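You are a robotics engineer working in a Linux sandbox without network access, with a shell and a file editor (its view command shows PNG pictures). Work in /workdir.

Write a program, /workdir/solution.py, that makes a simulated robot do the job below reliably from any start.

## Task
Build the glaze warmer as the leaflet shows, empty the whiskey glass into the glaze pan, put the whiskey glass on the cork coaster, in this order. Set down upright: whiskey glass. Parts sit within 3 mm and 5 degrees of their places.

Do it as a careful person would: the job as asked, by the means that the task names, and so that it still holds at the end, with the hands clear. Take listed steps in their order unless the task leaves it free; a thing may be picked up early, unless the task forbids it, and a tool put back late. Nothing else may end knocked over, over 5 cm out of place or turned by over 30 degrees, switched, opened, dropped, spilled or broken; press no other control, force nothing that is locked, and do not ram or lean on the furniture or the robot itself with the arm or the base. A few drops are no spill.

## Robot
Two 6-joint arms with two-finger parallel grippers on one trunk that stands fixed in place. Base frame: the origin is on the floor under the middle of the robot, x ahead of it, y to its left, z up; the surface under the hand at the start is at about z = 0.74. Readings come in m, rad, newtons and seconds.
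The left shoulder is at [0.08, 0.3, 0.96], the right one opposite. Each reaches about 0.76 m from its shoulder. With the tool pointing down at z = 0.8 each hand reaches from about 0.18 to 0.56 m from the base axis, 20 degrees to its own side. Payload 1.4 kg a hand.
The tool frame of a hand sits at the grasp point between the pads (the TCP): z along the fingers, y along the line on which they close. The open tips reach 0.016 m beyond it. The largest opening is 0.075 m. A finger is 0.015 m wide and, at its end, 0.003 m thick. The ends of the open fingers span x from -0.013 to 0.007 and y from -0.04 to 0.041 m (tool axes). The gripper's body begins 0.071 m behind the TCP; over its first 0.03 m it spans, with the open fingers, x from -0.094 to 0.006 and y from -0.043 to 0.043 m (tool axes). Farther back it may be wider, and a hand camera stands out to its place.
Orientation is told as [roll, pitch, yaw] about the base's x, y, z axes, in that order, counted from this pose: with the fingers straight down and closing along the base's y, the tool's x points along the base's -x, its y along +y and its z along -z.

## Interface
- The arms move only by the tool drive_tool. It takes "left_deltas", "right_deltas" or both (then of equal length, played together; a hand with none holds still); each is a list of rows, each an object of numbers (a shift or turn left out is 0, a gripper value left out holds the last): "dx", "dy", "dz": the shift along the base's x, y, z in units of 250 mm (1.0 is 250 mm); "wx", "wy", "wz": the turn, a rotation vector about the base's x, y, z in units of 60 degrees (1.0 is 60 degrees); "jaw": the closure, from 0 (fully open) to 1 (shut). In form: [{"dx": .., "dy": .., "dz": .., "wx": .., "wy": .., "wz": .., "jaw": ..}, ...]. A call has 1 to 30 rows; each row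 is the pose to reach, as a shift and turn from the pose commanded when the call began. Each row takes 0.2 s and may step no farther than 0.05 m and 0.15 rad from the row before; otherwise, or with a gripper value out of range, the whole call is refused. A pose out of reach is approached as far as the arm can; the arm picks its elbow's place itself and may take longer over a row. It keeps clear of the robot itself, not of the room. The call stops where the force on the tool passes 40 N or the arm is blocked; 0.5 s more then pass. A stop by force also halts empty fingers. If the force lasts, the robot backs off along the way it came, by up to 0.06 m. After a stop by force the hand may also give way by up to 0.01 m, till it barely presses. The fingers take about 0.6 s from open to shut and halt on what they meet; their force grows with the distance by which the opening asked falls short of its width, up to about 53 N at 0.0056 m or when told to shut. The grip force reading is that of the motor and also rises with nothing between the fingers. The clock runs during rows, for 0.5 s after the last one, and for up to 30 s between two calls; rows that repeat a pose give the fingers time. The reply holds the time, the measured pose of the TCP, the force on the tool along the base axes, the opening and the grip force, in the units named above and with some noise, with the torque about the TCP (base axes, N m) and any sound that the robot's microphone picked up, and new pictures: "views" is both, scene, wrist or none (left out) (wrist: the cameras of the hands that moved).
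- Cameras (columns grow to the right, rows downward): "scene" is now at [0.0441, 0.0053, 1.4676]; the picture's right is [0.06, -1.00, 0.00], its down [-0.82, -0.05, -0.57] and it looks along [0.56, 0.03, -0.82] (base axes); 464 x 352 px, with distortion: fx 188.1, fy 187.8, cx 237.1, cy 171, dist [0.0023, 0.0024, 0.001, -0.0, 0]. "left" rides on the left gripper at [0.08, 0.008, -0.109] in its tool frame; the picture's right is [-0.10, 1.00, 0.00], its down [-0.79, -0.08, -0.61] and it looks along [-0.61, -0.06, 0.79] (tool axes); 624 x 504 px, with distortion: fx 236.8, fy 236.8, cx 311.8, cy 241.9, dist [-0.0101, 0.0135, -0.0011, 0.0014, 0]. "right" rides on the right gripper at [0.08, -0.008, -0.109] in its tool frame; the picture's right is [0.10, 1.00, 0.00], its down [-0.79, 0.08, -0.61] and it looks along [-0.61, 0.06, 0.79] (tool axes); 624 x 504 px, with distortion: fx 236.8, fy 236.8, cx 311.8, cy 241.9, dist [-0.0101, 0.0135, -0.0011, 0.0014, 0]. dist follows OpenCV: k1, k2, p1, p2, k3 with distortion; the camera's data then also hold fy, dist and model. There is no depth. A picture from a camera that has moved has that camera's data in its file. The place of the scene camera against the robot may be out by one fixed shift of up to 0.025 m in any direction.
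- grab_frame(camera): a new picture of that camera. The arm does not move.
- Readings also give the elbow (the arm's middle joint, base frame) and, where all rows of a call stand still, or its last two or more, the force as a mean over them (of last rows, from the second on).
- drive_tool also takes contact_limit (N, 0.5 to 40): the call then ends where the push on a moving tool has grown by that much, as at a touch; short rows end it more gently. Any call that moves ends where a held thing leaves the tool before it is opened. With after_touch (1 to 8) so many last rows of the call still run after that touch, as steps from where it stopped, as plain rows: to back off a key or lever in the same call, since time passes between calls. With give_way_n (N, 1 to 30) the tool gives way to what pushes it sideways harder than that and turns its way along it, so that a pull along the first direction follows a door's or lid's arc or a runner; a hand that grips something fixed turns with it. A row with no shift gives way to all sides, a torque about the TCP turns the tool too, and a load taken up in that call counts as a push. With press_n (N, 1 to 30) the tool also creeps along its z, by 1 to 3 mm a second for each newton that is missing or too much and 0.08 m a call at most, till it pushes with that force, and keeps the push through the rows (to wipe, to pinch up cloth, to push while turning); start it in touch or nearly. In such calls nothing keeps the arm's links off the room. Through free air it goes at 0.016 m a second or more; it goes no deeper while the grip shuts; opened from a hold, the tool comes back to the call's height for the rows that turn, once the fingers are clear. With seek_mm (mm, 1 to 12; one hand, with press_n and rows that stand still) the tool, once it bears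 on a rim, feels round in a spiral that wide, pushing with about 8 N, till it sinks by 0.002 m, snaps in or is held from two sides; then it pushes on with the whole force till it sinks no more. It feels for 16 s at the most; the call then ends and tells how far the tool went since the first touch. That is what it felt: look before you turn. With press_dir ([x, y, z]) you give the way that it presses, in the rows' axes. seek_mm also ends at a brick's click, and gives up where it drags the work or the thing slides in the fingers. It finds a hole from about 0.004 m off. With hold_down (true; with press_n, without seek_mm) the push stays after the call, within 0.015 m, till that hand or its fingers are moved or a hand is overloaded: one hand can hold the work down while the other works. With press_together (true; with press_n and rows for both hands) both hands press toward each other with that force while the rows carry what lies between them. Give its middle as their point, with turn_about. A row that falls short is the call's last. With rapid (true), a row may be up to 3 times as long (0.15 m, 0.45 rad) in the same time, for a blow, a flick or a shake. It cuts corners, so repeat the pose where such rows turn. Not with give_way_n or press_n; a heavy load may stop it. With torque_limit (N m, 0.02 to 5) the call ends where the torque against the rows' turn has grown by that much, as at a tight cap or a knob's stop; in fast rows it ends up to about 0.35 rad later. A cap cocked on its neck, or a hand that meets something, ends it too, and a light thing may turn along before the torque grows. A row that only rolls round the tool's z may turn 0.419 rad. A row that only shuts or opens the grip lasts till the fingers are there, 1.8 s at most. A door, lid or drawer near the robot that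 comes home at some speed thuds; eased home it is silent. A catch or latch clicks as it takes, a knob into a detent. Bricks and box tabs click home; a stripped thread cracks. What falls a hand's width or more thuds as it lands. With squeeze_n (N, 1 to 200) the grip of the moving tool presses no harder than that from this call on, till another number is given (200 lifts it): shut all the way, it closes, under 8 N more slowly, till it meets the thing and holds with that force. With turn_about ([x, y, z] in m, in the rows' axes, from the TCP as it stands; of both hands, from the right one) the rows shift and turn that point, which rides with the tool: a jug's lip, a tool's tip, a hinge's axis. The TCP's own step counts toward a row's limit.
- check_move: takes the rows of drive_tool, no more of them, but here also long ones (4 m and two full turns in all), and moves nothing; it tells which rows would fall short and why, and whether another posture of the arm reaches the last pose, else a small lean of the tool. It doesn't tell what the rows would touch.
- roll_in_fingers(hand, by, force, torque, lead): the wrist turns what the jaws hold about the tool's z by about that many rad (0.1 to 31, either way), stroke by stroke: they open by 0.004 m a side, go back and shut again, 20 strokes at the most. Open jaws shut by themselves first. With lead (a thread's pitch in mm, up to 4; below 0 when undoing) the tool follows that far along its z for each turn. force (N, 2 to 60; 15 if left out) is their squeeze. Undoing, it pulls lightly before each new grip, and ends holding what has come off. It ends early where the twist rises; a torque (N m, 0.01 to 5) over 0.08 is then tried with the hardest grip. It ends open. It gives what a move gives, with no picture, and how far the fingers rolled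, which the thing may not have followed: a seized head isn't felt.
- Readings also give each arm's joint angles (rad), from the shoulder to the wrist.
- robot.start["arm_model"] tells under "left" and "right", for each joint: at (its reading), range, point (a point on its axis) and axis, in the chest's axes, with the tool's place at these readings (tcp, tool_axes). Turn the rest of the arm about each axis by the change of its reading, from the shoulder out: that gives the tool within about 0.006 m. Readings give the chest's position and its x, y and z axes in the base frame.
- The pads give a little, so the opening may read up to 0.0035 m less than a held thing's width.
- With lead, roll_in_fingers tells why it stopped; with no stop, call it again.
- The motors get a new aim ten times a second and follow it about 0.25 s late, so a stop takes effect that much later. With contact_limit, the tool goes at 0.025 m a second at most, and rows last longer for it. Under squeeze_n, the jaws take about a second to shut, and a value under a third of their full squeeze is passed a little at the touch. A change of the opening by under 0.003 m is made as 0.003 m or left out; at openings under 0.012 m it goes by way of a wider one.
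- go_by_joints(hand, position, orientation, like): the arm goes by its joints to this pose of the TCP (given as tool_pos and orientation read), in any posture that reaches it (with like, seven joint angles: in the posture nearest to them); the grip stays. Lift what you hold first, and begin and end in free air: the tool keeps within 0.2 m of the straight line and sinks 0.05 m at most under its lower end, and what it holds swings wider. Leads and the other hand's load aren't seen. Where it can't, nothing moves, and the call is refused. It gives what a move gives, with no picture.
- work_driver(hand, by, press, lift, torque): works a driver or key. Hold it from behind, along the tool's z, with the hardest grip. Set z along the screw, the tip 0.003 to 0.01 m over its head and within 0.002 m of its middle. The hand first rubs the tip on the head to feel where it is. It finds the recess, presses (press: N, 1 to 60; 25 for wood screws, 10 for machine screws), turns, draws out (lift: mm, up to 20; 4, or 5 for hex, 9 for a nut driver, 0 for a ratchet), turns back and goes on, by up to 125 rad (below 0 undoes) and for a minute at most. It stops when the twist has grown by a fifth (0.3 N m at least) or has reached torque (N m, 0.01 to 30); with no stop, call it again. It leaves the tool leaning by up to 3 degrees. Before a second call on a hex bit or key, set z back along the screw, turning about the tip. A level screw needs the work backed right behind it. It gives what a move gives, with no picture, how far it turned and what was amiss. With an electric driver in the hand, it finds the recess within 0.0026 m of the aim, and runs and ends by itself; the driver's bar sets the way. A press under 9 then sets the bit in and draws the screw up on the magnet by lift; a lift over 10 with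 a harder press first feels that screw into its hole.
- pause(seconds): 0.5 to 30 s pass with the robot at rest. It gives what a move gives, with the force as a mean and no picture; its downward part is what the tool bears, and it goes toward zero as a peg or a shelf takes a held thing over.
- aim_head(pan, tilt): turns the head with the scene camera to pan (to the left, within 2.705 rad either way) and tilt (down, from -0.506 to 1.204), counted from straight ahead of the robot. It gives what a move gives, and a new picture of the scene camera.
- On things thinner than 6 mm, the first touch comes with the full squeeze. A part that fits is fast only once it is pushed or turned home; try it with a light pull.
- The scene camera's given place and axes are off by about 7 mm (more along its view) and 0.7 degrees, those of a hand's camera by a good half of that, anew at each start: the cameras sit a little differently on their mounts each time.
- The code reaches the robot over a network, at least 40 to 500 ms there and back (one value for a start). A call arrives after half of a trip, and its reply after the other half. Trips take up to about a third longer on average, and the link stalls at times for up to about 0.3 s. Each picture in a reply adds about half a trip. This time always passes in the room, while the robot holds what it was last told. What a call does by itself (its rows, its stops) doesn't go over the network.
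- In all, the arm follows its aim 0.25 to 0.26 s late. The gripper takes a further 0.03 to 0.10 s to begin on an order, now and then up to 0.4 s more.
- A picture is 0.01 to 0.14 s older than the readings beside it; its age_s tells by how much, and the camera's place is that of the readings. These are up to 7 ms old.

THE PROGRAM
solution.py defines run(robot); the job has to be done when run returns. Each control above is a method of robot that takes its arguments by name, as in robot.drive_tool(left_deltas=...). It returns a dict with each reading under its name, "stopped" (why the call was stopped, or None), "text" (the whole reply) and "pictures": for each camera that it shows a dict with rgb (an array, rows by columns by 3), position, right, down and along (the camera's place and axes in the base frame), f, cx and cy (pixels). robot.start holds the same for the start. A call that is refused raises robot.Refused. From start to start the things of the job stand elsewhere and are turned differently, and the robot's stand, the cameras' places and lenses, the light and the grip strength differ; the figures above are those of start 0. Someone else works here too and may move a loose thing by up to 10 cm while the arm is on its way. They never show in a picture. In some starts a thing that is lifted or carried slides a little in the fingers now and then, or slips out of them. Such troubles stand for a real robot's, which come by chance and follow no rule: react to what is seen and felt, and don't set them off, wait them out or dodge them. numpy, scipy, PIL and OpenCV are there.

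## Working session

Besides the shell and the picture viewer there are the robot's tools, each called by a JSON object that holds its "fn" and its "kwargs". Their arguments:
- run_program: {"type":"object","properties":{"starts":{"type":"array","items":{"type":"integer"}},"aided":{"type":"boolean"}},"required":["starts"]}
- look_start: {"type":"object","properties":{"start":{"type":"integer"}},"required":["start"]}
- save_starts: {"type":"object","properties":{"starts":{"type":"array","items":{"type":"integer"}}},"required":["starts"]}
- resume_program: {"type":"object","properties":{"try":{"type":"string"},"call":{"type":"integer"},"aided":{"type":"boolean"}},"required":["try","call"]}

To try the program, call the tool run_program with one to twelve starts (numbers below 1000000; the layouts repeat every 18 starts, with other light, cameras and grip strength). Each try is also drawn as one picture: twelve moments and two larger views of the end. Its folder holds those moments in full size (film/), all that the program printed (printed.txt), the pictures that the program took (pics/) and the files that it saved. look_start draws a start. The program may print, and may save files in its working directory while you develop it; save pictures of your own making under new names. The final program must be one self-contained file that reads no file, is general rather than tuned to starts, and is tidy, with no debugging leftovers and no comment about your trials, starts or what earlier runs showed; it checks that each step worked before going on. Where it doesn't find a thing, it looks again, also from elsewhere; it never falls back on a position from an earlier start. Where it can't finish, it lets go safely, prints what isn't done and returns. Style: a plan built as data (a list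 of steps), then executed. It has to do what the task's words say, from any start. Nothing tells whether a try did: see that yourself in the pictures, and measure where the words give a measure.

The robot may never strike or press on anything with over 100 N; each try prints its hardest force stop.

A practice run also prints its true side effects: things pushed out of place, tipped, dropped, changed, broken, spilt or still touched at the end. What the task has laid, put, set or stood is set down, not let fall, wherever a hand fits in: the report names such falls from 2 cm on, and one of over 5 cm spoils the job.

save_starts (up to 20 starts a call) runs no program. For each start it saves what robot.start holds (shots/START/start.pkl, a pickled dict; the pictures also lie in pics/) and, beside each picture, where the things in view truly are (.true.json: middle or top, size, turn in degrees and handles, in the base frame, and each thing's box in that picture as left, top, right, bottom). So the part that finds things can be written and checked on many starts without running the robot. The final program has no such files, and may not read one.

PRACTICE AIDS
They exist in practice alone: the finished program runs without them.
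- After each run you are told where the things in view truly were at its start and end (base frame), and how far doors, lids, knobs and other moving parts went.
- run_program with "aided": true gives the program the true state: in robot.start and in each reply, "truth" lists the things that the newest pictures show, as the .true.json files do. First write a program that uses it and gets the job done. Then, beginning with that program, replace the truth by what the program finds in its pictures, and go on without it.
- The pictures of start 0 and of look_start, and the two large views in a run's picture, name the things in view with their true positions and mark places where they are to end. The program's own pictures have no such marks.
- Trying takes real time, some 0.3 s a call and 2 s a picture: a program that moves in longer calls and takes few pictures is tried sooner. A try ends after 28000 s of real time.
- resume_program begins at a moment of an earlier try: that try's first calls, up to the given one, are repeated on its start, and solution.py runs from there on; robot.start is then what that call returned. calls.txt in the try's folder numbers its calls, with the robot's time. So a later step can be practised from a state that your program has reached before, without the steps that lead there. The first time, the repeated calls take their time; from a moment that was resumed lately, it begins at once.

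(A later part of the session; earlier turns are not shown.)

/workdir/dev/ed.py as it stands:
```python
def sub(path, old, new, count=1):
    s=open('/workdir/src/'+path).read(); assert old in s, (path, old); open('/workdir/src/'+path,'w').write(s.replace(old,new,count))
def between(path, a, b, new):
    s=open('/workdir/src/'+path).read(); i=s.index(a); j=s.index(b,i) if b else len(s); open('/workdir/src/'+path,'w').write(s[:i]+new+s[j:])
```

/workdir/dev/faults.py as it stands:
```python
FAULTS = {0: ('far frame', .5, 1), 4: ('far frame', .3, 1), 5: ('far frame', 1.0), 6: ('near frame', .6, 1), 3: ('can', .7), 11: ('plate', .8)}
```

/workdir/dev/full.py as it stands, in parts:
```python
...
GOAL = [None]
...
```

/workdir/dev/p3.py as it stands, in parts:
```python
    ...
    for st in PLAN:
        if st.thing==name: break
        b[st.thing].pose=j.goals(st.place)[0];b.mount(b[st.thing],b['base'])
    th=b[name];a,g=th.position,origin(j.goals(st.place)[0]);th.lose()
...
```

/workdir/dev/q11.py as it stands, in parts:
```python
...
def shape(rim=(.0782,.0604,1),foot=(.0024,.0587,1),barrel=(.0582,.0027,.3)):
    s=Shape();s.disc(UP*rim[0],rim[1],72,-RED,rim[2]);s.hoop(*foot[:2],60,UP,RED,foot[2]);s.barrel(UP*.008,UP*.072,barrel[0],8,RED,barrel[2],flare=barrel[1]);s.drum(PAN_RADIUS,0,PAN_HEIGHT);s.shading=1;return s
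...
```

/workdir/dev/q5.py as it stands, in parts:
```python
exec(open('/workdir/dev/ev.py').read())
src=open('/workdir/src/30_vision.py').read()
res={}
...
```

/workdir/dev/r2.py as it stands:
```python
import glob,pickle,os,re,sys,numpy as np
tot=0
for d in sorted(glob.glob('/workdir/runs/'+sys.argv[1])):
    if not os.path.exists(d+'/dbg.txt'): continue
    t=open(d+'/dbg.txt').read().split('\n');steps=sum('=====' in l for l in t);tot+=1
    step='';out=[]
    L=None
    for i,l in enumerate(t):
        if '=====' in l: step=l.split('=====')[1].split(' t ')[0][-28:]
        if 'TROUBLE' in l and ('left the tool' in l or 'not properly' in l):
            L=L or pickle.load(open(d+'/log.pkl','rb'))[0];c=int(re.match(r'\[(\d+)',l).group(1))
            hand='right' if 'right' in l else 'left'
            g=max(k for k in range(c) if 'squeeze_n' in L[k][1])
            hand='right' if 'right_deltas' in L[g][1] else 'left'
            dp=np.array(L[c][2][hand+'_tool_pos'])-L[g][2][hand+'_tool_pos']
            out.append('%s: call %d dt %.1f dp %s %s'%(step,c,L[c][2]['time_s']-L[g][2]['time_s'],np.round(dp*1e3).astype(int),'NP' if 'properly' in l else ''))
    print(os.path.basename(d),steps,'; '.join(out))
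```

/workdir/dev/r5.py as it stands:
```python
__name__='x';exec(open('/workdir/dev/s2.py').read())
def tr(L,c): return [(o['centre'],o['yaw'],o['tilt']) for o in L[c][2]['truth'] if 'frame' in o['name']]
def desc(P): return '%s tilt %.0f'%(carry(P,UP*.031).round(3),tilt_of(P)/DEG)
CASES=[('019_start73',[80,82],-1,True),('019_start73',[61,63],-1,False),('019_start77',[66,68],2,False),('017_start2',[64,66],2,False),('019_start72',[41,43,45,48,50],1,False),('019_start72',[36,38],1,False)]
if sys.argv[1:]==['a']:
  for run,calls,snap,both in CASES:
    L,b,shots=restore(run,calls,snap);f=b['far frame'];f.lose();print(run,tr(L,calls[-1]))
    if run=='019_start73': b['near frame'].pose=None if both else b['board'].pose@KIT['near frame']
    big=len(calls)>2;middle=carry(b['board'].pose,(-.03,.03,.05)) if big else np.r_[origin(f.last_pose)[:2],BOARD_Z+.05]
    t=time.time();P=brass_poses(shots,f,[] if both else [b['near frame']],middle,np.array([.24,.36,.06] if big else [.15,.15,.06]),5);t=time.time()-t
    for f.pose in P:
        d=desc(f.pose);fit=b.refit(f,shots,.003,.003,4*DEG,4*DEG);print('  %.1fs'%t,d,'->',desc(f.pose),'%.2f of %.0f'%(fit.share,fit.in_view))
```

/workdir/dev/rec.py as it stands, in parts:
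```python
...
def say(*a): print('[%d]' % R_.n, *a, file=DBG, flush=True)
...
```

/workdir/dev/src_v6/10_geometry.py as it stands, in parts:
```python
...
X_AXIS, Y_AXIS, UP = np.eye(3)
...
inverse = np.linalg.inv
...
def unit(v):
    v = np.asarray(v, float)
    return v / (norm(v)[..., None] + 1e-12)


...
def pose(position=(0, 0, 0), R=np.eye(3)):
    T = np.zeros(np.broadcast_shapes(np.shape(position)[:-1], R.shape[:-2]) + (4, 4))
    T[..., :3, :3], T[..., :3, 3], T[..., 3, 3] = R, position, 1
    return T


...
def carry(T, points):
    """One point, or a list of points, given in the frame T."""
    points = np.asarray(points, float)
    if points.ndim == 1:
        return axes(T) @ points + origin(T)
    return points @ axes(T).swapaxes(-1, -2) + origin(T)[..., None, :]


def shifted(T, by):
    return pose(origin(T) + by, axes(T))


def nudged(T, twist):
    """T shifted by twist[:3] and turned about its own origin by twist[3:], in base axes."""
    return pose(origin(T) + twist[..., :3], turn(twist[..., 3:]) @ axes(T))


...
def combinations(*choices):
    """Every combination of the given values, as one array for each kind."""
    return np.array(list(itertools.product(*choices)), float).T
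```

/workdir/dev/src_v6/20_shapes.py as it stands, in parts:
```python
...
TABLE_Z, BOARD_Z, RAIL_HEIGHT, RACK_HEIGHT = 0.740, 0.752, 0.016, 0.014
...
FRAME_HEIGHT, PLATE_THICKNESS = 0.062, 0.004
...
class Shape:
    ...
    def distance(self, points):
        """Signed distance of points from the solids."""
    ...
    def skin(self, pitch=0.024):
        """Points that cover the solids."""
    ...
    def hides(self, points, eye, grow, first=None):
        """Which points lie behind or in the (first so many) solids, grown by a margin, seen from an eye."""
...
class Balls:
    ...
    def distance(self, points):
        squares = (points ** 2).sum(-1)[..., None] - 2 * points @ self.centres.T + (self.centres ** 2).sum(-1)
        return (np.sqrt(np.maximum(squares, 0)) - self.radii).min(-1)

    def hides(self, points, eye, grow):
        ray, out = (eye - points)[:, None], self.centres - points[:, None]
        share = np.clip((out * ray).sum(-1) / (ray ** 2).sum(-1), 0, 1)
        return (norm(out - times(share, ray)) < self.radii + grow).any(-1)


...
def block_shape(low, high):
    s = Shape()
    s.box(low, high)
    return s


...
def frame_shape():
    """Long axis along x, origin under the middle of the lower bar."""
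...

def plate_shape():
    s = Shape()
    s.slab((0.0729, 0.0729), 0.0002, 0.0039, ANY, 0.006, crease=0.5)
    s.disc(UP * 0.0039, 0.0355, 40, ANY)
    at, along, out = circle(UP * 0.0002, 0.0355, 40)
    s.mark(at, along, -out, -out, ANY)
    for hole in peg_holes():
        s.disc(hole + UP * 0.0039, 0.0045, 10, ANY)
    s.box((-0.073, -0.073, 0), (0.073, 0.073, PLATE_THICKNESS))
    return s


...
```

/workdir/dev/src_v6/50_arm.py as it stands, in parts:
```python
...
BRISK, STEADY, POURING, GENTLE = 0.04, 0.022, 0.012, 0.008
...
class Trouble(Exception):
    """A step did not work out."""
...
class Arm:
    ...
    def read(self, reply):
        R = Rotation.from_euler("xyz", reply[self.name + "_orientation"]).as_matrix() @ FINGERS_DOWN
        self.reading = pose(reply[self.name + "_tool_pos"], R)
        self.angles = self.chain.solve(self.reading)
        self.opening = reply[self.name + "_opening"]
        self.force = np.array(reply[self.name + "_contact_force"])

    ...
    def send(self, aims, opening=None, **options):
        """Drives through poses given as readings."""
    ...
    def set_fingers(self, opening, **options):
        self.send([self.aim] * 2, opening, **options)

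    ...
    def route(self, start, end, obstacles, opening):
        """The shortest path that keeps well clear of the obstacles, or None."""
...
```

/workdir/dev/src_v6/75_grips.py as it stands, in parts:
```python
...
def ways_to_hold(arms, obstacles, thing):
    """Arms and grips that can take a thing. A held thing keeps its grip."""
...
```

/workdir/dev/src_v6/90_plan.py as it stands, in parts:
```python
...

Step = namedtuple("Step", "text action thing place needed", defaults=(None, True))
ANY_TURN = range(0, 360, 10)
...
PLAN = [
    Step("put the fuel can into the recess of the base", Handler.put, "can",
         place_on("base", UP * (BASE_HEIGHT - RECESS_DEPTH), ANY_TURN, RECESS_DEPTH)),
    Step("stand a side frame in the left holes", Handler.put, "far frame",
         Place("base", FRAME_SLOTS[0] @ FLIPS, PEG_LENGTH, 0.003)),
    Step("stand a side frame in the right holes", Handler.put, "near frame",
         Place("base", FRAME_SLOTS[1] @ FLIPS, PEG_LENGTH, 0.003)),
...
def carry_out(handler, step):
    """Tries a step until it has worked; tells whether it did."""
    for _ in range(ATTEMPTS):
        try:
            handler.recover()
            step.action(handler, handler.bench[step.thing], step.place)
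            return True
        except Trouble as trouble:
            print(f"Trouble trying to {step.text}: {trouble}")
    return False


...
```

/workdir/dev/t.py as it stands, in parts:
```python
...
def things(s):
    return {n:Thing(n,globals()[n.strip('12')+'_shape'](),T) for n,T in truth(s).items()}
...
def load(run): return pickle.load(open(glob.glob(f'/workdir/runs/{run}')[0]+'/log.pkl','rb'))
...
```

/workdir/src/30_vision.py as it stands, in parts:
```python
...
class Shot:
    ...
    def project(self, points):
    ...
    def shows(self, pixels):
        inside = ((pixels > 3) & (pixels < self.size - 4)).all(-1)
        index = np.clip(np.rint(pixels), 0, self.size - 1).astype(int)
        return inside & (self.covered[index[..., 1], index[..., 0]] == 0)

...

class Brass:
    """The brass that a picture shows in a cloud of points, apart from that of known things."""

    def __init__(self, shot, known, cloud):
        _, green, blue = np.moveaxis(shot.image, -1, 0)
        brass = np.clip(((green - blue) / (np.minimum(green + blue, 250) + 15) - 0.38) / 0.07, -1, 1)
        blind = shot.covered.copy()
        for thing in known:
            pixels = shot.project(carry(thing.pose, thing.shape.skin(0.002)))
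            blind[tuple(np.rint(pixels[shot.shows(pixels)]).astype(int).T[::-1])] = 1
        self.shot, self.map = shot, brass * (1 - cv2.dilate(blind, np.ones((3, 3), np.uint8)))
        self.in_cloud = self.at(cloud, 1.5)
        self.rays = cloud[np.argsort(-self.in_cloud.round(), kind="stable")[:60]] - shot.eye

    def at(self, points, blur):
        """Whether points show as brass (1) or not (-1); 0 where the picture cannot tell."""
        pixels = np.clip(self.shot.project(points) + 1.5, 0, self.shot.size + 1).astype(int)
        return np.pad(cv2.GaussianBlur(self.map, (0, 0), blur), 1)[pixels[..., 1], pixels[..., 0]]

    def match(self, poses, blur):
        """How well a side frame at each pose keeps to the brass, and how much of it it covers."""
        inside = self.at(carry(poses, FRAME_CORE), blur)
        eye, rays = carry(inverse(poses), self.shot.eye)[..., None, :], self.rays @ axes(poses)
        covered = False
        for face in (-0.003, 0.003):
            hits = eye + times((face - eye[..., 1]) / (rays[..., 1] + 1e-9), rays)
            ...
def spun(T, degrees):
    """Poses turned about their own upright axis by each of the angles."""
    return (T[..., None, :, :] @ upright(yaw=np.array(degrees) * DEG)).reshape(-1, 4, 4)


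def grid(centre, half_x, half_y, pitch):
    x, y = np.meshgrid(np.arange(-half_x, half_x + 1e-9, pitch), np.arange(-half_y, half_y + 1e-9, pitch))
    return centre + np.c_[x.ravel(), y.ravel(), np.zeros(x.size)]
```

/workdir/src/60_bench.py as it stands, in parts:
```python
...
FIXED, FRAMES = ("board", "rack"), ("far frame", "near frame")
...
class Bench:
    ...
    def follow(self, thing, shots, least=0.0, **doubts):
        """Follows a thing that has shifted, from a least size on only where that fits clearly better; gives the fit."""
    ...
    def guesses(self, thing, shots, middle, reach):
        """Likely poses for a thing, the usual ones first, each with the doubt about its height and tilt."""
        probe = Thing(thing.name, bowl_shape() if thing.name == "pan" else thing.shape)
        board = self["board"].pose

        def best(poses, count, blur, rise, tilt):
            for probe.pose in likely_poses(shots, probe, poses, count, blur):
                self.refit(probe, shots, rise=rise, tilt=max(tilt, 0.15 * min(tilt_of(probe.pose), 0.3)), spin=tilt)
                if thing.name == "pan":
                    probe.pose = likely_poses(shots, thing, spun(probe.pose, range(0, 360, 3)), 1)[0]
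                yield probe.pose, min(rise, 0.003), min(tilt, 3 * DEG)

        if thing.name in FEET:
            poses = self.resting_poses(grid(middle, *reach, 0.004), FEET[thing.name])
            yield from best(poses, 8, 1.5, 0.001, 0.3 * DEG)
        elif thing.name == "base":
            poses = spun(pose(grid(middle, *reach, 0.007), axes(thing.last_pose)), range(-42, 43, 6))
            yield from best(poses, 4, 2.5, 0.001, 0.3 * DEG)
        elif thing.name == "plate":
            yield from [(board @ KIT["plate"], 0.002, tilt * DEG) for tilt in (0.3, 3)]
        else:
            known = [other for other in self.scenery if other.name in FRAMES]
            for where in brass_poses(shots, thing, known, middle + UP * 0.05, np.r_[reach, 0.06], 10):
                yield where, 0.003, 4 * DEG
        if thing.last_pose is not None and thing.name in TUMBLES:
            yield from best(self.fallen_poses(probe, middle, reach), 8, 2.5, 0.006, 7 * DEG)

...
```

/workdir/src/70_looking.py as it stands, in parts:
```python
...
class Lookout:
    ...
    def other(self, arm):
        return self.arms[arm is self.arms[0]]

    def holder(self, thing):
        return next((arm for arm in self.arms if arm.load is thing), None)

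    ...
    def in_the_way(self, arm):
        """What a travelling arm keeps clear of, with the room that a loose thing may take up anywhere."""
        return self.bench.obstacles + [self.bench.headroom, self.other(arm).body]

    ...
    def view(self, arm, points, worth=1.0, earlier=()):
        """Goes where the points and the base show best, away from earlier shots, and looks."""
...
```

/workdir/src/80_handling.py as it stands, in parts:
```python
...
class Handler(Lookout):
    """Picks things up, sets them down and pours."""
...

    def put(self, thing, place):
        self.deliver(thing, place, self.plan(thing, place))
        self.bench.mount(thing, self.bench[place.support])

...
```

```bash
cd /workdir; export OMP_NUM_THREADS=1 OPENBLAS_NUM_THREADS=1; python3 - <<'E'
exec(open('/workdir/dev/ed.py').read())
between('30_vision.py','class Brass:','def spun(','''class Brass:
    """The brass that a picture shows within a cloud of points, apart from that of known things."""

    def __init__(self, shot, known, cloud):
        _, green, blue = np.moveaxis(shot.image, -1, 0)
        brass = np.clip(((green - blue) / (np.minimum(green + blue, 250) + 15) - 0.38) / 0.07, -1, 1)
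        blind = shot.covered.copy()
        for thing in known:
            pixels = shot.project(carry(thing.pose, thing.shape.skin(0.002)))
            column, row = np.rint(pixels[shot.shows(pixels)]).astype(int).T
            blind[row, column] = 1
        self.shot, self.map = shot, brass * (1 - cv2.dilate(blind, np.ones((3, 3), np.uint8)))
        self.in_cloud = self.at(cloud, 1.5)
        self.behind = 3 * cloud[self.in_cloud > 0.6][:40] - 2 * shot.eye

    def at(self, points, blur):
        """Whether points show as brass (1) or not (-1); 0 where the picture cannot tell."""
        pixels = np.clip(self.shot.project(points) + 1.5, 0, self.shot.size + 1).astype(int)
        return np.pad(cv2.GaussianBlur(self.map, (0, 0), blur), 1)[pixels[..., 1], pixels[..., 0]]

    def match(self, poses, blur):
        """How well a side frame at each pose keeps to the brass, ends with it, and covers all of it."""
        core, halo = (self.at(carry(poses, points), blur) for points in (FRAME_CORE, FRAME_HALO))
        eyes, behind = carry(inverse(poses), self.shot.eye), carry(inverse(poses), self.behind)
        covered = FRAME_BLOCK.hides(behind.reshape(-1, 3), np.repeat(eyes, len(self.behind), 0), 0.001 * blur)
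        facing = np.abs(unit(eyes)[:, 1])
        return core.mean(1) - facing * np.maximum(halo, 0).mean(1) + covered.reshape(len(poses), -1).sum(1) / 40


def brass_poses(shots, known, middle, half, count):
    """The few poses within a box in which a side frame best matches the brass in the pictures."""
    chance, centre = np.random.default_rng(0), pose(UP * FRAME_HEIGHT / 2)
    cloud = middle + chance.uniform(-1, 1, (int(np.prod(half) * 2e8), 3)) * half
    views = [Brass(shot, known, cloud) for shot in shots]

    def match(poses, blur):
        sunk = np.maximum(TABLE_Z - carry(poses, FRAME_CORE)[..., 2].min(1), 0)
        return sum(view.match(poses, blur) for view in views) - 1000 * sunk

    cloud = cloud[np.argsort(-sum(view.in_cloud for view in views))[:3000]]
    R = Rotation.from_quat(chance.normal(size=(40000, 4))).as_matrix()
    poses = pose(chance.choice(cloud, len(R)), R) @ pose(-chance.choice(FRAME_CORE, len(R)))
    scores = match(poses, 4)
    for stage, width in enumerate(np.geomspace(1, 0.15, 12)):
        poses = poses[np.argsort(-scores)[:500 - 30 * stage]]
        steps = chance.normal(0, width * np.repeat([0.006, 0.15], 3), (14, len(poses), 6))
        tries = np.concatenate([poses[None], nudged(poses @ centre, steps) @ inverse(centre)])
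        scores = match(tries.reshape(-1, 4, 4), 1 + 3 * width).reshape(len(tries), -1)
        poses, scores = tries[scores.argmax(0), np.arange(len(poses))], scores.max(0)
    for _ in range(count):
        best = poses[scores.argmax()]
        scores[FRAME_BLOCK.distance(carry(inverse(best) @ poses, FRAME_CORE)).max(1) < 0.004] = -np.inf
        yield best


''')
sub('20_shapes.py','''def plate_shape():''','''def frame_probes(low, high):
    """Some points in a side frame's middle plane whose signed distance from it lies within bounds."""
    points = combinations(np.arange(-62, 63), [0], np.arange(-8, 71)).T / 1000
    distances = frame_shape().distance(points)
    points = points[(distances > low) & (distances < high)]
    return points[::len(points) // 40]


FRAME_CORE, FRAME_HALO = frame_probes(-1, -0.0025), frame_probes(0.005, 1)
FRAME_BLOCK = block_shape((-0.054, -0.004, 0), (0.054, 0.004, FRAME_HEIGHT))


def plate_shape():''')
sub('60_bench.py','brass_poses(shots, thing, known,','brass_poses(shots, known,')
E
sed -i 's/brass_poses(shots,f,/brass_poses(shots,/; s/t=time.time();P=brass_poses(\(.*\),5);t=/t=time.time();P=list(brass_poses(\1,4));t=/' dev/r5.py; python3 dev/r5.py a; time python3 dev/r6.py a
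```

```text
019_start73 [([0.397, -0.315, 0.797], 0.0, 19), ([0.429, -0.314, 0.79], 0.0, 51)]
  3.7s [ 0.428 -0.307  0.782] tilt 118 -> [ 0.431 -0.306  0.786] tilt 118 0.38 of 206
  3.7s [ 0.423 -0.305  0.792] tilt 115 -> [ 0.429 -0.305  0.791] tilt 123 0.44 of 205
  3.7s [ 0.426 -0.309  0.786] tilt 115 -> [ 0.431 -0.306  0.787] tilt 118 0.37 of 205
  3.7s [ 0.431 -0.309  0.775] tilt 117 -> [ 0.431 -0.311  0.776] tilt 119 0.32 of 174
019_start73 [([0.408, -0.315, 0.797], 0.0, 0), ([0.456, -0.315, 0.797], 0.0, 0)]
  4.9s [ 0.461 -0.307  0.793] tilt 175 -> [ 0.46  -0.305  0.797] tilt 178 0.65 of 134
  4.9s [ 0.463 -0.306  0.789] tilt 12 -> [ 0.46  -0.304  0.796] tilt 5 0.62 of 133
  4.9s [ 0.459 -0.305  0.798] tilt 8 -> [ 0.459 -0.304  0.797] tilt 3 0.66 of 136
  4.9s [ 0.461 -0.306  0.796] tilt 4 -> [ 0.46  -0.305  0.797] tilt 1 0.63 of 132
019_start77 [([0.358, -0.215, 0.797], 0.0, 0), ([0.54, 0.054, 0.768], 90.0, 108)]
  4.8s [0.536 0.057 0.767] tilt 109 -> [0.535 0.058 0.768] tilt 108 0.81 of 202
  4.8s [0.54  0.058 0.762] tilt 102 -> [0.535 0.058 0.767] tilt 107 0.79 of 202
  4.8s [0.53  0.057 0.773] tilt 111 -> [0.534 0.057 0.769] tilt 108 0.81 of 202
  4.8s [0.538 0.057 0.766] tilt 100 -> [0.535 0.058 0.768] tilt 107 0.79 of 202
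017_start2 [([0.408, -0.265, 0.797], 0.0, 0), ([0.601, 0.008, 0.767], 90.0, 106)]
  4.2s [0.614 0.01  0.766] tilt 107 -> [0.612 0.008 0.768] tilt 106 0.93 of 213
  4.2s [0.62  0.014 0.759] tilt 73 -> [0.613 0.008 0.767] tilt 74 0.92 of 213
  4.2s [0.61  0.005 0.772] tilt 110 -> [0.612 0.007 0.768] tilt 106 0.93 of 213
  4.2s [0.618 0.012 0.762] tilt 74 -> [0.613 0.008 0.767] tilt 74 0.92 of 213
019_start72 [([0.308, -0.165, 0.797], 0.0, 0), ([0.362, 0.056, 0.756], -21.0, 90)]
  11.2s [0.355 0.047 0.755] tilt 94 -> [0.355 0.047 0.757] tilt 91 0.85 of 330
  11.2s [0.354 0.048 0.757] tilt 100 -> [0.355 0.047 0.757] tilt 91 0.85 of 330
  11.2s [0.354 0.047 0.758] tilt 91 -> [0.355 0.047 0.756] tilt 91 0.84 of 325
  11.2s [0.354 0.048 0.754] tilt 100 -> [0.355 0.047 0.756] tilt 91 0.84 of 319
019_start72 [([0.308, -0.165, 0.797], 0.0, 0), ([0.362, 0.056, 0.756], -21.0, 90)]
  4.2s [0.36  0.043 0.783] tilt 103 -> [0.361 0.045 0.782] tilt 103 0.26 of 68
  4.2s [0.362 0.04  0.782] tilt 71 -> [0.362 0.042 0.782] tilt 71 0.20 of 52
  4.2s [0.345 0.042 0.792] tilt 127 -> [0.347 0.043 0.792] tilt 128 0.33 of 29
  4.2s [0.359 0.044 0.776] tilt 75 -> [0.358 0.046 0.773] tilt 82 0.37 of 60
019_start73 ['[ 0.401 -0.305  0.797] tilt 19', '[ 0.432 -0.305  0.789] tilt 51'] [] [([0.397, -0.315, 0.797], 19), ([0.429, -0.314, 0.79], 51)]
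   far frame []
     plan None
   near frame [('right', 0.0165, 8, np.float64(4.5))]
     plan ('left', np.float64(8.9), True)
019_start73 ['[ 0.415 -0.309  0.798] tilt 6', '[ 0.46  -0.305  0.797] tilt 3'] [] [([0.408, -0.315, 0.797], 0), ([0.456, -0.315, 0.797], 0)]
   far frame [('right', 0.008, 86, np.float64(0.0)), ('left', 0.008, 6, np.float64(1.7))]
     plan ('right', np.float64(0.4), False)
   near frame [('right', 0.008, 92, np.float64(0.0))]
     plan ('right', np.float64(0.2), False)
019_start77 ['[0.535 0.058 0.768] tilt 108', '[ 0.354 -0.212  0.797] tilt 0'] [] [([0.358, -0.215, 0.797], 0), ([0.54, 0.054, 0.768], 108)]
   far frame [('right', 0.0165, 2, np.float64(5.5)), ('left', 0.0165, 3, np.float64(5.7))]
     plan ('left', np.float64(9.5), True)
017_start2 ['[0.612 0.008 0.768] tilt 106', '[ 0.416 -0.263  0.797] tilt 0'] [] [([0.408, -0.265, 0.797], 0), ([0.601, 0.008, 0.767], 106)]
   far frame [('right', 0.0165, 1, np.float64(7.8))]
     plan ('left', np.float64(12.4), True)
real	0m39.710s
user	0m36.095s
sys	0m3.550s
```

```bash
cd /workdir; export OMP_NUM_THREADS=1 OPENBLAS_NUM_THREADS=1; python3 - <<'E'
exec(open('/workdir/dev/ed.py').read())
sub('80_handling.py','''    def put(self, thing, place):
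''','''    def choose(self, names):
        """Of things that are alike, the one in hand or else one that a hand can take and that nothing lies on."""
        def hindrance(thing):
            lifted = carry(shifted(thing.pose, UP * 0.01), thing.shape.skin(0.01))
            buried = any(other.distance(lifted).min() < 0 for other in self.loose if other is not thing)
            return not self.holder(thing), not ways_to_hold(self.arms, self.bench.obstacles, thing), buried

        things = [self.bench[name] for name in names if self.bench[name] not in self.bench.mounted]
        return min(things, key=hindrance) if things[1:] else things[0]

    def put(self, thing, place):
''')
s=open('/workdir/src/90_plan.py').read()
s=s.replace('"text action thing place needed"','"text action things place needed"').replace('handler.bench[step.thing]','handler.choose(step.things)')
s=s.replace('Handler.put, "far frame"','Handler.put, FRAMES').replace('Handler.put, "near frame"','Handler.put, FRAMES')
for n in ('can','plate','pan','glass','coaster'):
    s=s.replace(f'Handler.put, "{n}"',f'Handler.put, ["{n}"]').replace(f'Handler.level, "{n}"',f'Handler.level, ["{n}"]').replace(f'Handler.empty, "{n}"',f'Handler.empty, ["{n}"]')
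open('/workdir/src/90_plan.py','w').write(s)
E
cat > dev/inject2.py <<'E'

# dev only: drop the things of the steps in DROP_STEPS once each, at a random point of their carry
FAULT = {}
_travel = Handler.travel
def travel_(self, arm, target):
    if arm.load and FAULT.get(STEP[0]) is not None and GOAL[0] and GOAL[0][1].support != 'board':
        path = arm.route(arm.tool, target, self.in_the_way(arm), arm.opening); share = FAULT.pop(STEP[0])
        arm.follow(path[1:max(2, int(share * len(path)))], STEADY); say('INJECT drop at', round(share, 2), arm.load.position)
        arm.set_fingers(arm.grips.width + 0.004, squeeze_n=200); arm.send([arm.aim] * 3); arm.set_fingers(0)
        raise Trouble('dropped on purpose')
    _travel(self, arm, target)
Handler.travel = travel_
STEP = [None]
_carry2 = carry_out
def carry_out(handler, step):
    STEP[0] = step.text; return _carry2(handler, step)
_run2 = run
def run(robot):
    rng = np.random.default_rng(int(1e6 * robot.start['pictures']['scene']['f']))
    for k in DROP_STEPS: FAULT[PLAN[k].text] = rng.uniform(0.03, 0.3) if rng.uniform() < 0.55 else rng.uniform(0.3, 1.0)
    del PLAN[max(DROP_STEPS) + 1:]
    _run2(robot)
E
echo "DROP_STEPS = [1, 2]" > dev/faults.py; ./build.sh dev/full.py dev/faults.py dev/inject2.py; sed -i 's/if st.thing==name: break/if name in st.things: break/; s/b\[st.thing\]/b[st.things[PLAN.index(st)==2]]/g' dev/p3.py; grep -n "\.thing\b" dev/p1.py | cut -c1-160
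```

```text
20:        try: st.action(j,b[st.thing],st.place)
21:        except Trouble as e: out.append('NONE '+st.thing);b[st.thing].pose=j.goals(st.place)[0]
```

{"fn": "run_program", "kwargs": {"starts": [72,73,74,75,76,77,78,79], "aided": true}}

```text
start 72: the program ran to its end; ended at 579 s after 189 calls; force stops 0; side effects: none; picture: runs/020_start72/film.png
truly, at the start (base frame, m): fuel can middle [0.361, -0.005, 0.772], turned -108.0 degrees; side frame middle [0.308, -0.165, 0.797], turned 0.0 degrees; side frame middle [0.356, -0.165, 0.797], turned 0.0 degrees; top plate middle [0.512, -0.17, 0.774], turned -90.0 degrees; glaze pan middle [0.482, 0.343, 0.784], turned 85.0 degrees; whiskey glass middle [0.303, 0.127, 0.792], turned -143.0 degrees; cork coaster middle [0.294, 0.284, 0.755], turned 160.0 degrees; warmer base middle [0.502, 0.015, 0.76], turned -90.0 degrees; white prep board middle [0.442, 0.015, 0.754], turned -90.0 degrees
truly, at the end (base frame, m): fuel can middle [0.502, 0.016, 0.778], turned -109.0 degrees; side frame middle [0.501, -0.045, 0.8], turned -90.0 degrees; side frame middle [0.503, 0.075, 0.8], turned -90.0 degrees; top plate middle [0.512, -0.17, 0.774], turned -90.0 degrees; glaze pan middle [0.482, 0.343, 0.784], turned 85.0 degrees; whiskey glass middle [0.303, 0.127, 0.792], turned -143.0 degrees; cork coaster middle [0.294, 0.284, 0.755], turned 160.0 degrees
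Trouble trying to stand a side frame in the left holes: [61] dropped on purpose
Trouble trying to stand a side frame in the right holes: [133] dropped on purpose
calls 189 sim time 578.6 cpu 88.3

start 73: the program ran to its end; ended at 781 s after 291 calls; force stops 0; side effects: none; picture: runs/020_start73/film.png
truly, at the start (base frame, m): fuel can middle [0.39, -0.183, 0.772], turned -121.0 degrees; side frame middle [0.408, -0.315, 0.797], turned 0.0 degrees; side frame middle [0.456, -0.315, 0.797], turned 0.0 degrees; top plate middle [0.612, -0.32, 0.774], turned -90.0 degrees; glaze pan middle [0.568, 0.05, 0.794], turned -180.0 degrees; whiskey glass middle [0.379, -0.008, 0.792], turned -100.0 degrees; cork coaster middle [0.42, 0.097, 0.755], turned -90.0 degrees; white prep board middle [0.542, -0.135, 0.754], turned -90.0 degrees; warmer base middle [0.602, -0.135, 0.76], turned -90.0 degrees
truly, at the end (base frame, m): fuel can middle [0.602, -0.135, 0.778], turned -123.0 degrees; side frame middle [0.601, -0.195, 0.8], turned 90.0 degrees; side frame middle [0.602, -0.075, 0.8], turned -89.0 degrees; top plate middle [0.612, -0.32, 0.774], turned -90.0 degrees; glaze pan middle [0.568, 0.05, 0.794], turned 180.0 degrees; whiskey glass middle [0.379, -0.008, 0.792], turned -100.0 degrees; cork coaster middle [0.42, 0.097, 0.755], turned -90.0 degrees
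Trouble trying to stand a side frame in the left holes: [60] dropped on purpose
Trouble trying to stand a side frame in the left holes: [137] the far frame does not go into its place
Trouble trying to stand a side frame in the left holes: [163] the far frame does not go into its place
Trouble trying to stand a side frame in the right holes: [212] dropped on purpose
   [233] STOPPED stopped in row 5 (right hand): the held thing left the tool; the commanded pose is now the measured one
Trouble trying to stand a side frame in the right holes: [233] the right hand was stopped: stopped in row 5 (right hand): the held thing left the tool; the commanded pose is now the measured one
calls 291 sim time 781.2 cpu 115.4

start 74: the program ran to its end; ended at 441 s after 155 calls; force stops 0; side effects: none; picture: runs/020_start74/film.png
truly, at the start (base frame, m): fuel can middle [0.382, -0.097, 0.772], turned -17.0 degrees; side frame middle [0.408, -0.265, 0.797], turned 0.0 degrees; side frame middle [0.456, -0.265, 0.797], turned 0.0 degrees; top plate middle [0.612, -0.27, 0.774], turned -90.0 degrees; glaze pan middle [0.568, 0.1, 0.794], turned -180.0 degrees; whiskey glass middle [0.407, -0.004, 0.792], turned -85.0 degrees; cork coaster middle [0.4, 0.117, 0.755], turned -4.0 degrees; white prep board middle [0.542, -0.085, 0.754], turned -90.0 degrees; warmer base middle [0.602, -0.085, 0.76], turned -90.0 degrees
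truly, at the end (base frame, m): fuel can middle [0.602, -0.085, 0.778], turned -17.0 degrees; side frame middle [0.601, -0.025, 0.8], turned -89.0 degrees; side frame middle [0.601, -0.145, 0.8], turned -90.0 degrees; top plate middle [0.612, -0.27, 0.774], turned -90.0 degrees; glaze pan middle [0.568, 0.1, 0.794], turned -180.0 degrees; whiskey glass middle [0.407, -0.004, 0.792], turned -85.0 degrees; cork coaster middle [0.4, 0.117, 0.755], turned -4.0 degrees
Trouble trying to stand a side frame in the left holes: [60] dropped on purpose
   [62] OUT OF REACH
Trouble trying to stand a side frame in the right holes: [115] dropped on purpose
calls 155 sim time 441.2 cpu 77.5

start 75: the program ran to its end; ended at 662 s after 233 calls; force stops 0; side effects: none; picture: runs/020_start75/film.png
truly, at the start (base frame, m): fuel can middle [0.329, -0.084, 0.772], turned 12.0 degrees; side frame middle [0.358, -0.215, 0.797], turned 0.0 degrees; side frame middle [0.406, -0.215, 0.797], turned 0.0 degrees; top plate middle [0.562, -0.22, 0.774], turned -90.0 degrees; glaze pan middle [0.496, 0.193, 0.794], turned -89.0 degrees; whiskey glass middle [0.423, -0.052, 0.792], turned -24.0 degrees; cork coaster middle [0.37, 0.197, 0.755], turned -90.0 degrees; white prep board middle [0.492, -0.035, 0.754], turned -90.0 degrees; warmer base middle [0.552, -0.035, 0.76], turned -90.0 degrees
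truly, at the end (base frame, m): fuel can middle [0.553, -0.036, 0.778], turned 21.0 degrees; side frame middle [0.553, -0.095, 0.8], turned -90.0 degrees; side frame middle [0.553, 0.025, 0.8], turned -90.0 degrees; top plate middle [0.562, -0.22, 0.774], turned -90.0 degrees; glaze pan middle [0.496, 0.193, 0.794], turned -89.0 degrees; whiskey glass middle [0.423, -0.052, 0.792], turned -24.0 degrees; cork coaster middle [0.37, 0.197, 0.755], turned -90.0 degrees
Trouble trying to stand a side frame in the left holes: [74] dropped on purpose
Trouble trying to stand a side frame in the right holes: [148] dropped on purpose
   [169] STOPPED stopped in row 14 (left hand): the held thing left the tool; the commanded pose is now the measured one
Trouble trying to stand a side frame in the right holes: [169] the left hand was stopped: stopped in row 14 (left hand): the held thing left the tool; the commanded pose is now the measured one
calls 233 sim time 662.2 cpu 101.9

start 76: the program ran to its end; ended at 424 s after 160 calls; force stops 0; side effects: none; picture: runs/020_start76/film.png
truly, at the start (base frame, m): fuel can middle [0.291, -0.041, 0.772], turned 88.0 degrees; side frame middle [0.308, -0.265, 0.797], turned 0.0 degrees; side frame middle [0.356, -0.265, 0.797], turned 0.0 degrees; top plate middle [0.512, -0.27, 0.774], turned -90.0 degrees; glaze pan middle [0.468, 0.1, 0.794], turned -180.0 degrees; whiskey glass middle [0.275, 0.059, 0.792], turned -56.0 degrees; cork coaster middle [0.287, 0.166, 0.755], turned -3.0 degrees; white prep board middle [0.442, -0.085, 0.754], turned -90.0 degrees; warmer base middle [0.502, -0.085, 0.76], turned -90.0 degrees; glaze warmer leaflet middle [0.748, -0.128, 0.873], turned -91.0 degrees
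truly, at the end (base frame, m): fuel can middle [0.502, -0.085, 0.778], turned 67.0 degrees; side frame middle [0.502, -0.025, 0.8], turned -90.0 degrees; side frame middle [0.502, -0.146, 0.8], turned -90.0 degrees; top plate middle [0.512, -0.27, 0.774], turned -90.0 degrees; glaze pan middle [0.468, 0.1, 0.794], turned -180.0 degrees; whiskey glass middle [0.275, 0.059, 0.792], turned -56.0 degrees; cork coaster middle [0.287, 0.166, 0.755], turned -3.0 degrees
Trouble trying to stand a side frame in the left holes: [60] dropped on purpose
Trouble trying to stand a side frame in the right holes: [120] dropped on purpose
calls 160 sim time 424.3 cpu 81.4

start 77: the program ran to its end; ended at 523 s after 180 calls; force stops 0; side effects: none; picture: runs/020_start77/film.png
truly, at the start (base frame, m): fuel can middle [0.427, 0.018, 0.772], turned 92.0 degrees; side frame middle [0.358, -0.215, 0.797], turned 0.0 degrees; side frame middle [0.406, -0.215, 0.797], turned 0.0 degrees; top plate middle [0.562, -0.22, 0.774], turned -90.0 degrees; glaze pan middle [0.518, 0.15, 0.794], turned -180.0 degrees; whiskey glass middle [0.338, 0.044, 0.792], turned 82.0 degrees; cork coaster middle [0.37, 0.197, 0.755], turned -90.0 degrees; white prep board middle [0.492, -0.035, 0.754], turned -90.0 degrees; warmer base middle [0.552, -0.035, 0.76], turned -90.0 degrees
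truly, at the end (base frame, m): fuel can middle [0.552, -0.034, 0.778], turned 88.0 degrees; side frame middle [0.552, -0.095, 0.8], turned -89.0 degrees; side frame middle [0.553, 0.025, 0.8], turned -91.0 degrees; top plate middle [0.562, -0.22, 0.774], turned -90.0 degrees; glaze pan middle [0.518, 0.15, 0.794], turned 180.0 degrees; whiskey glass middle [0.338, 0.044, 0.792], turned 82.0 degrees; cork coaster middle [0.37, 0.197, 0.755], turned -90.0 degrees
Trouble trying to put the fuel can into the recess of the base: [25] the fingers have missed the can
Trouble trying to stand a side frame in the left holes: [81] dropped on purpose
Trouble trying to stand a side frame in the right holes: [138] dropped on purpose
calls 180 sim time 523.1 cpu 94.9

start 78: the program ran to its end; ended at 478 s after 173 calls; force stops 0; side effects: none; picture: runs/020_start78/film.png
truly, at the start (base frame, m): fuel can middle [0.308, -0.004, 0.772], turned 0.0 degrees; side frame middle [0.308, -0.215, 0.797], turned 0.0 degrees; side frame middle [0.356, -0.215, 0.797], turned 0.0 degrees; top plate middle [0.512, -0.22, 0.774], turned -90.0 degrees; glaze pan middle [0.5, 0.223, 0.794], turned 100.0 degrees; whiskey glass middle [0.366, 0.109, 0.792], turned -37.0 degrees; cork coaster middle [0.339, 0.23, 0.755], turned 143.0 degrees; white prep board middle [0.442, -0.035, 0.754], turned -90.0 degrees; warmer base middle [0.502, -0.035, 0.76], turned -90.0 degrees
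truly, at the end (base frame, m): fuel can middle [0.503, -0.035, 0.778], turned -10.0 degrees; side frame middle [0.501, 0.025, 0.8], turned 90.0 degrees; side frame middle [0.502, -0.095, 0.8], turned 90.0 degrees; top plate middle [0.512, -0.22, 0.774], turned -90.0 degrees; glaze pan middle [0.5, 0.223, 0.794], turned 100.0 degrees; whiskey glass middle [0.366, 0.109, 0.792], turned -37.0 degrees; cork coaster middle [0.339, 0.23, 0.755], turned 143.0 degrees
Trouble trying to stand a side frame in the left holes: [61] dropped on purpose
Trouble trying to stand a side frame in the right holes: [119] dropped on purpose
calls 173 sim time 477.5 cpu 85.0

start 79: the program ran to its end; ended at 508 s after 190 calls; force stops 0; side effects: none; picture: runs/020_start79/film.png
truly, at the start (base frame, m): fuel can middle [0.427, -0.11, 0.772], turned -16.0 degrees; side frame middle [0.358, -0.265, 0.797], turned 0.0 degrees; side frame middle [0.406, -0.265, 0.797], turned 0.0 degrees; top plate middle [0.562, -0.27, 0.774], turned -90.0 degrees; glaze pan middle [0.539, 0.161, 0.794], turned 91.0 degrees; whiskey glass middle [0.422, 0.025, 0.792], turned -105.0 degrees; cork coaster middle [0.363, 0.183, 0.755], turned 68.0 degrees; white prep board middle [0.492, -0.085, 0.754], turned -90.0 degrees; warmer base middle [0.552, -0.085, 0.76], turned -90.0 degrees
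truly, at the end (base frame, m): fuel can middle [0.552, -0.085, 0.778], turned -16.0 degrees; side frame middle [0.552, -0.026, 0.8], turned -90.0 degrees; side frame middle [0.553, -0.145, 0.8], turned 90.0 degrees; top plate middle [0.562, -0.27, 0.774], turned -90.0 degrees; glaze pan middle [0.539, 0.161, 0.794], turned 91.0 degrees; whiskey glass middle [0.428, 0.036, 0.792], turned -98.0 degrees; cork coaster middle [0.363, 0.183, 0.755], turned 68.0 degrees
Trouble trying to stand a side frame in the left holes: [60] dropped on purpose
Trouble trying to stand a side frame in the right holes: [132] dropped on purpose
calls 190 sim time 507.8 cpu 83.9
```

```bash
cd /workdir; export OMP_NUM_THREADS=1 OPENBLAS_NUM_THREADS=1; cp -r src dev/src_v7; for s in 72 73 74 75 76 77 78 79; do echo "== $s"; grep -E "INJECT|search .*frame" runs/020_start$s/dbg.txt | cut -c1-90 | sed 's/array//; s/search //' | tr '\n' ' '; echo; done; echo; sed -n '/^\[1[5-9]\]/,/^\[3[3-9]\]/p' runs/020_start77/dbg.txt | grep -vE "camera|glass|coaster|pan |plate|frame|base" | cut -c1-150 | head -24; cat dev/q8.py | head -20
```

```text
== 72
[58] INJECT drop at 0.52 [ 0.4353 -0.0601  0.8773] [70] far frame (([ 0.4215, -0.0606,  0.7735]), 143, 98) [130] INJECT drop at 0.06 [ 0.2939 -0.1735  0.8389] [141] near frame (([ 0.3055, -0.1737,  0.7716]), -89, 91) 
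== 73
[57] INJECT drop at 0.45 [ 0.5308 -0.224   0.9181] [68] far frame None [80] far frame (([ 0.3738, -0.1304,  0.7571]), -55, 91) [209] INJECT drop at 0.31 [ 0.4529 -0.2898  0.9195] [220] near frame (([ 0.4525, -0.2879,  0.7754]), -72, 1) [241] near frame (([ 0.4506, -0.2874,  0.7752]), -73, 1) 
== 74
[57] INJECT drop at 0.14 [ 0.4554 -0.2609  0.8739] [68] near frame (([ 0.4562, -0.2639,  0.7746]), -90, 1) [68] far frame (([ 0.4062, -0.2588,  0.7665]), 90, 0) [112] INJECT drop at 0.17 [ 0.4648 -0.2617  0.8783] [123] near frame (([ 0.4638, -0.2641,  0.7757]), -94, 0) 
== 75
[71] INJECT drop at 0.33 [ 0.4359 -0.1748  0.9151] [82] far frame (([ 0.4874, -0.1897,  0.7797]), -108, 108) [145] INJECT drop at 0.04 [ 0.3437 -0.2143  0.8247] [156] near frame (([ 0.3548, -0.2177,  0.7709]), 86, 91) [178] near frame (([ 0.3452, -0.1986,  0.771 ]), 83, 91) 
== 76
[57] INJECT drop at 0.17 [ 0.353  -0.2665  0.9157] [68] near frame (([ 0.3508, -0.2694,  0.7653]), -91, 4) [68] far frame (([ 0.3025, -0.2654,  0.767 ]), 90, 1) [117] INJECT drop at 0.43 [ 0.4034 -0.2366  0.9174] [128] near frame (([ 0.4041, -0.236 ,  0.8233]), 83, 180) 
== 77
[78] INJECT drop at 0.14 [ 0.4011 -0.2101  0.8772] [89] near frame (([ 0.3545, -0.2117,  0.8288]), 69, 180) [89] far frame (([ 0.4027, -0.2113,  0.8278]), -145, 180) [135] INJECT drop at 0.14 [ 0.3538 -0.2096  0.9681] [146] near frame (([ 0.354 , -0.2122,  0.829 ]), 124, 177) 
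== 78
[58] INJECT drop at 0.17 [ 0.3466 -0.2188  0.9166] [69] near frame (([ 0.3504, -0.2189,  0.7674]), -90, 16) [69] far frame (([ 0.3008, -0.2195,  0.768 ]), -90, 0) [116] INJECT drop at 0.42 [ 0.4158 -0.1808  0.8778] [127] near frame (([ 0.3979, -0.2009,  0.7656]), 61, 68) 
== 79
[57] INJECT drop at 0.04 [ 0.3976 -0.2603  0.8219] [68] near frame (([ 0.472 , -0.2602,  0.7579]), -89, 77) [68] far frame (([ 0.3541, -0.26  ,  0.7671]), -90, 1) [129] INJECT drop at 0.27 [ 0.3999 -0.0397  0.9458] [141] near frame (([ 0.4521, -0.0512,  0.7565]), -101, 90) 

[16]   fit [16] can share 0.74 of 54 (0.4 -0.3 0.1 mm, 0.0 -0.1 -0.0 deg) sd (0.5 0.4 0.9 mm, 0.5 0.5 2.0 deg)
[17] fingers right 0.0750 0.1 [ 0.2  1.  -0.6]
[19] ease right () err (0.6 -1.0 2.2 mm, 0.3 0.2 -0.1 deg) F [-0.8  0.5 -0.7]
[20]   fit [20] can share 0.74 of 60 (-0.6 0.4 -0.2 mm, 0.4 0.1 0.0 deg) sd (0.3 0.6 0.7 mm, 0.4 0.4 2.0 deg)
[20]   fit [20] can share 0.74 of 60 (-0.6 0.4 -0.2 mm, 0.4 0.1 0.0 deg) sd (0.3 0.6 0.7 mm, 0.4 0.4 2.0 deg)
[22] ease right () err (5.8 6.3 11.2 mm, 2.0 -1.2 0.1 deg) F [0.5 0.8 3.3]
[23] ease right () err (4.9 6.2 9.3 mm, 2.0 -0.9 0.1 deg) F [-0.3  0.6  3.9]
[24] ease right () err (5.0 5.7 8.3 mm, 1.3 -1.0 0.3 deg) F [1.2 1.4 5.8]
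[25] fingers right 0.0000 36.7 [0.2 0.4 1.7]
[25] TROUBLE the fingers have missed the can
[26] fingers right 0.0746 0.0 [1.1 1.8 0.5]
exec(open('/workdir/dev/ev.py').read())
for d in sorted(glob.glob('/workdir/runs/'+sys.argv[1])):
    if not os.path.exists(d+'/log.pkl'): continue
    L,N=pickle.load(open(d+'/log.pkl','rb'));prev={};o=[]
    for i,(n,k,r) in enumerate(L):
        for t in r.get('truth',[]):
            nm=t['name'].split()[-1]
            if nm in ('pan','base') and (nm=='base' or abs(t['foot_top_z'][0]-.835)<.002):
                v=(*np.rint(np.array(t['centre'][:2])*1e3).astype(int).tolist(),t['yaw'])
                if prev.get(nm)!=v: o.append('%d(%.0fs):%s%s'%(i,r['time_s'],nm,v))
                prev[nm]=v
    print(d.split('/')[-1],' '.join(o))
```

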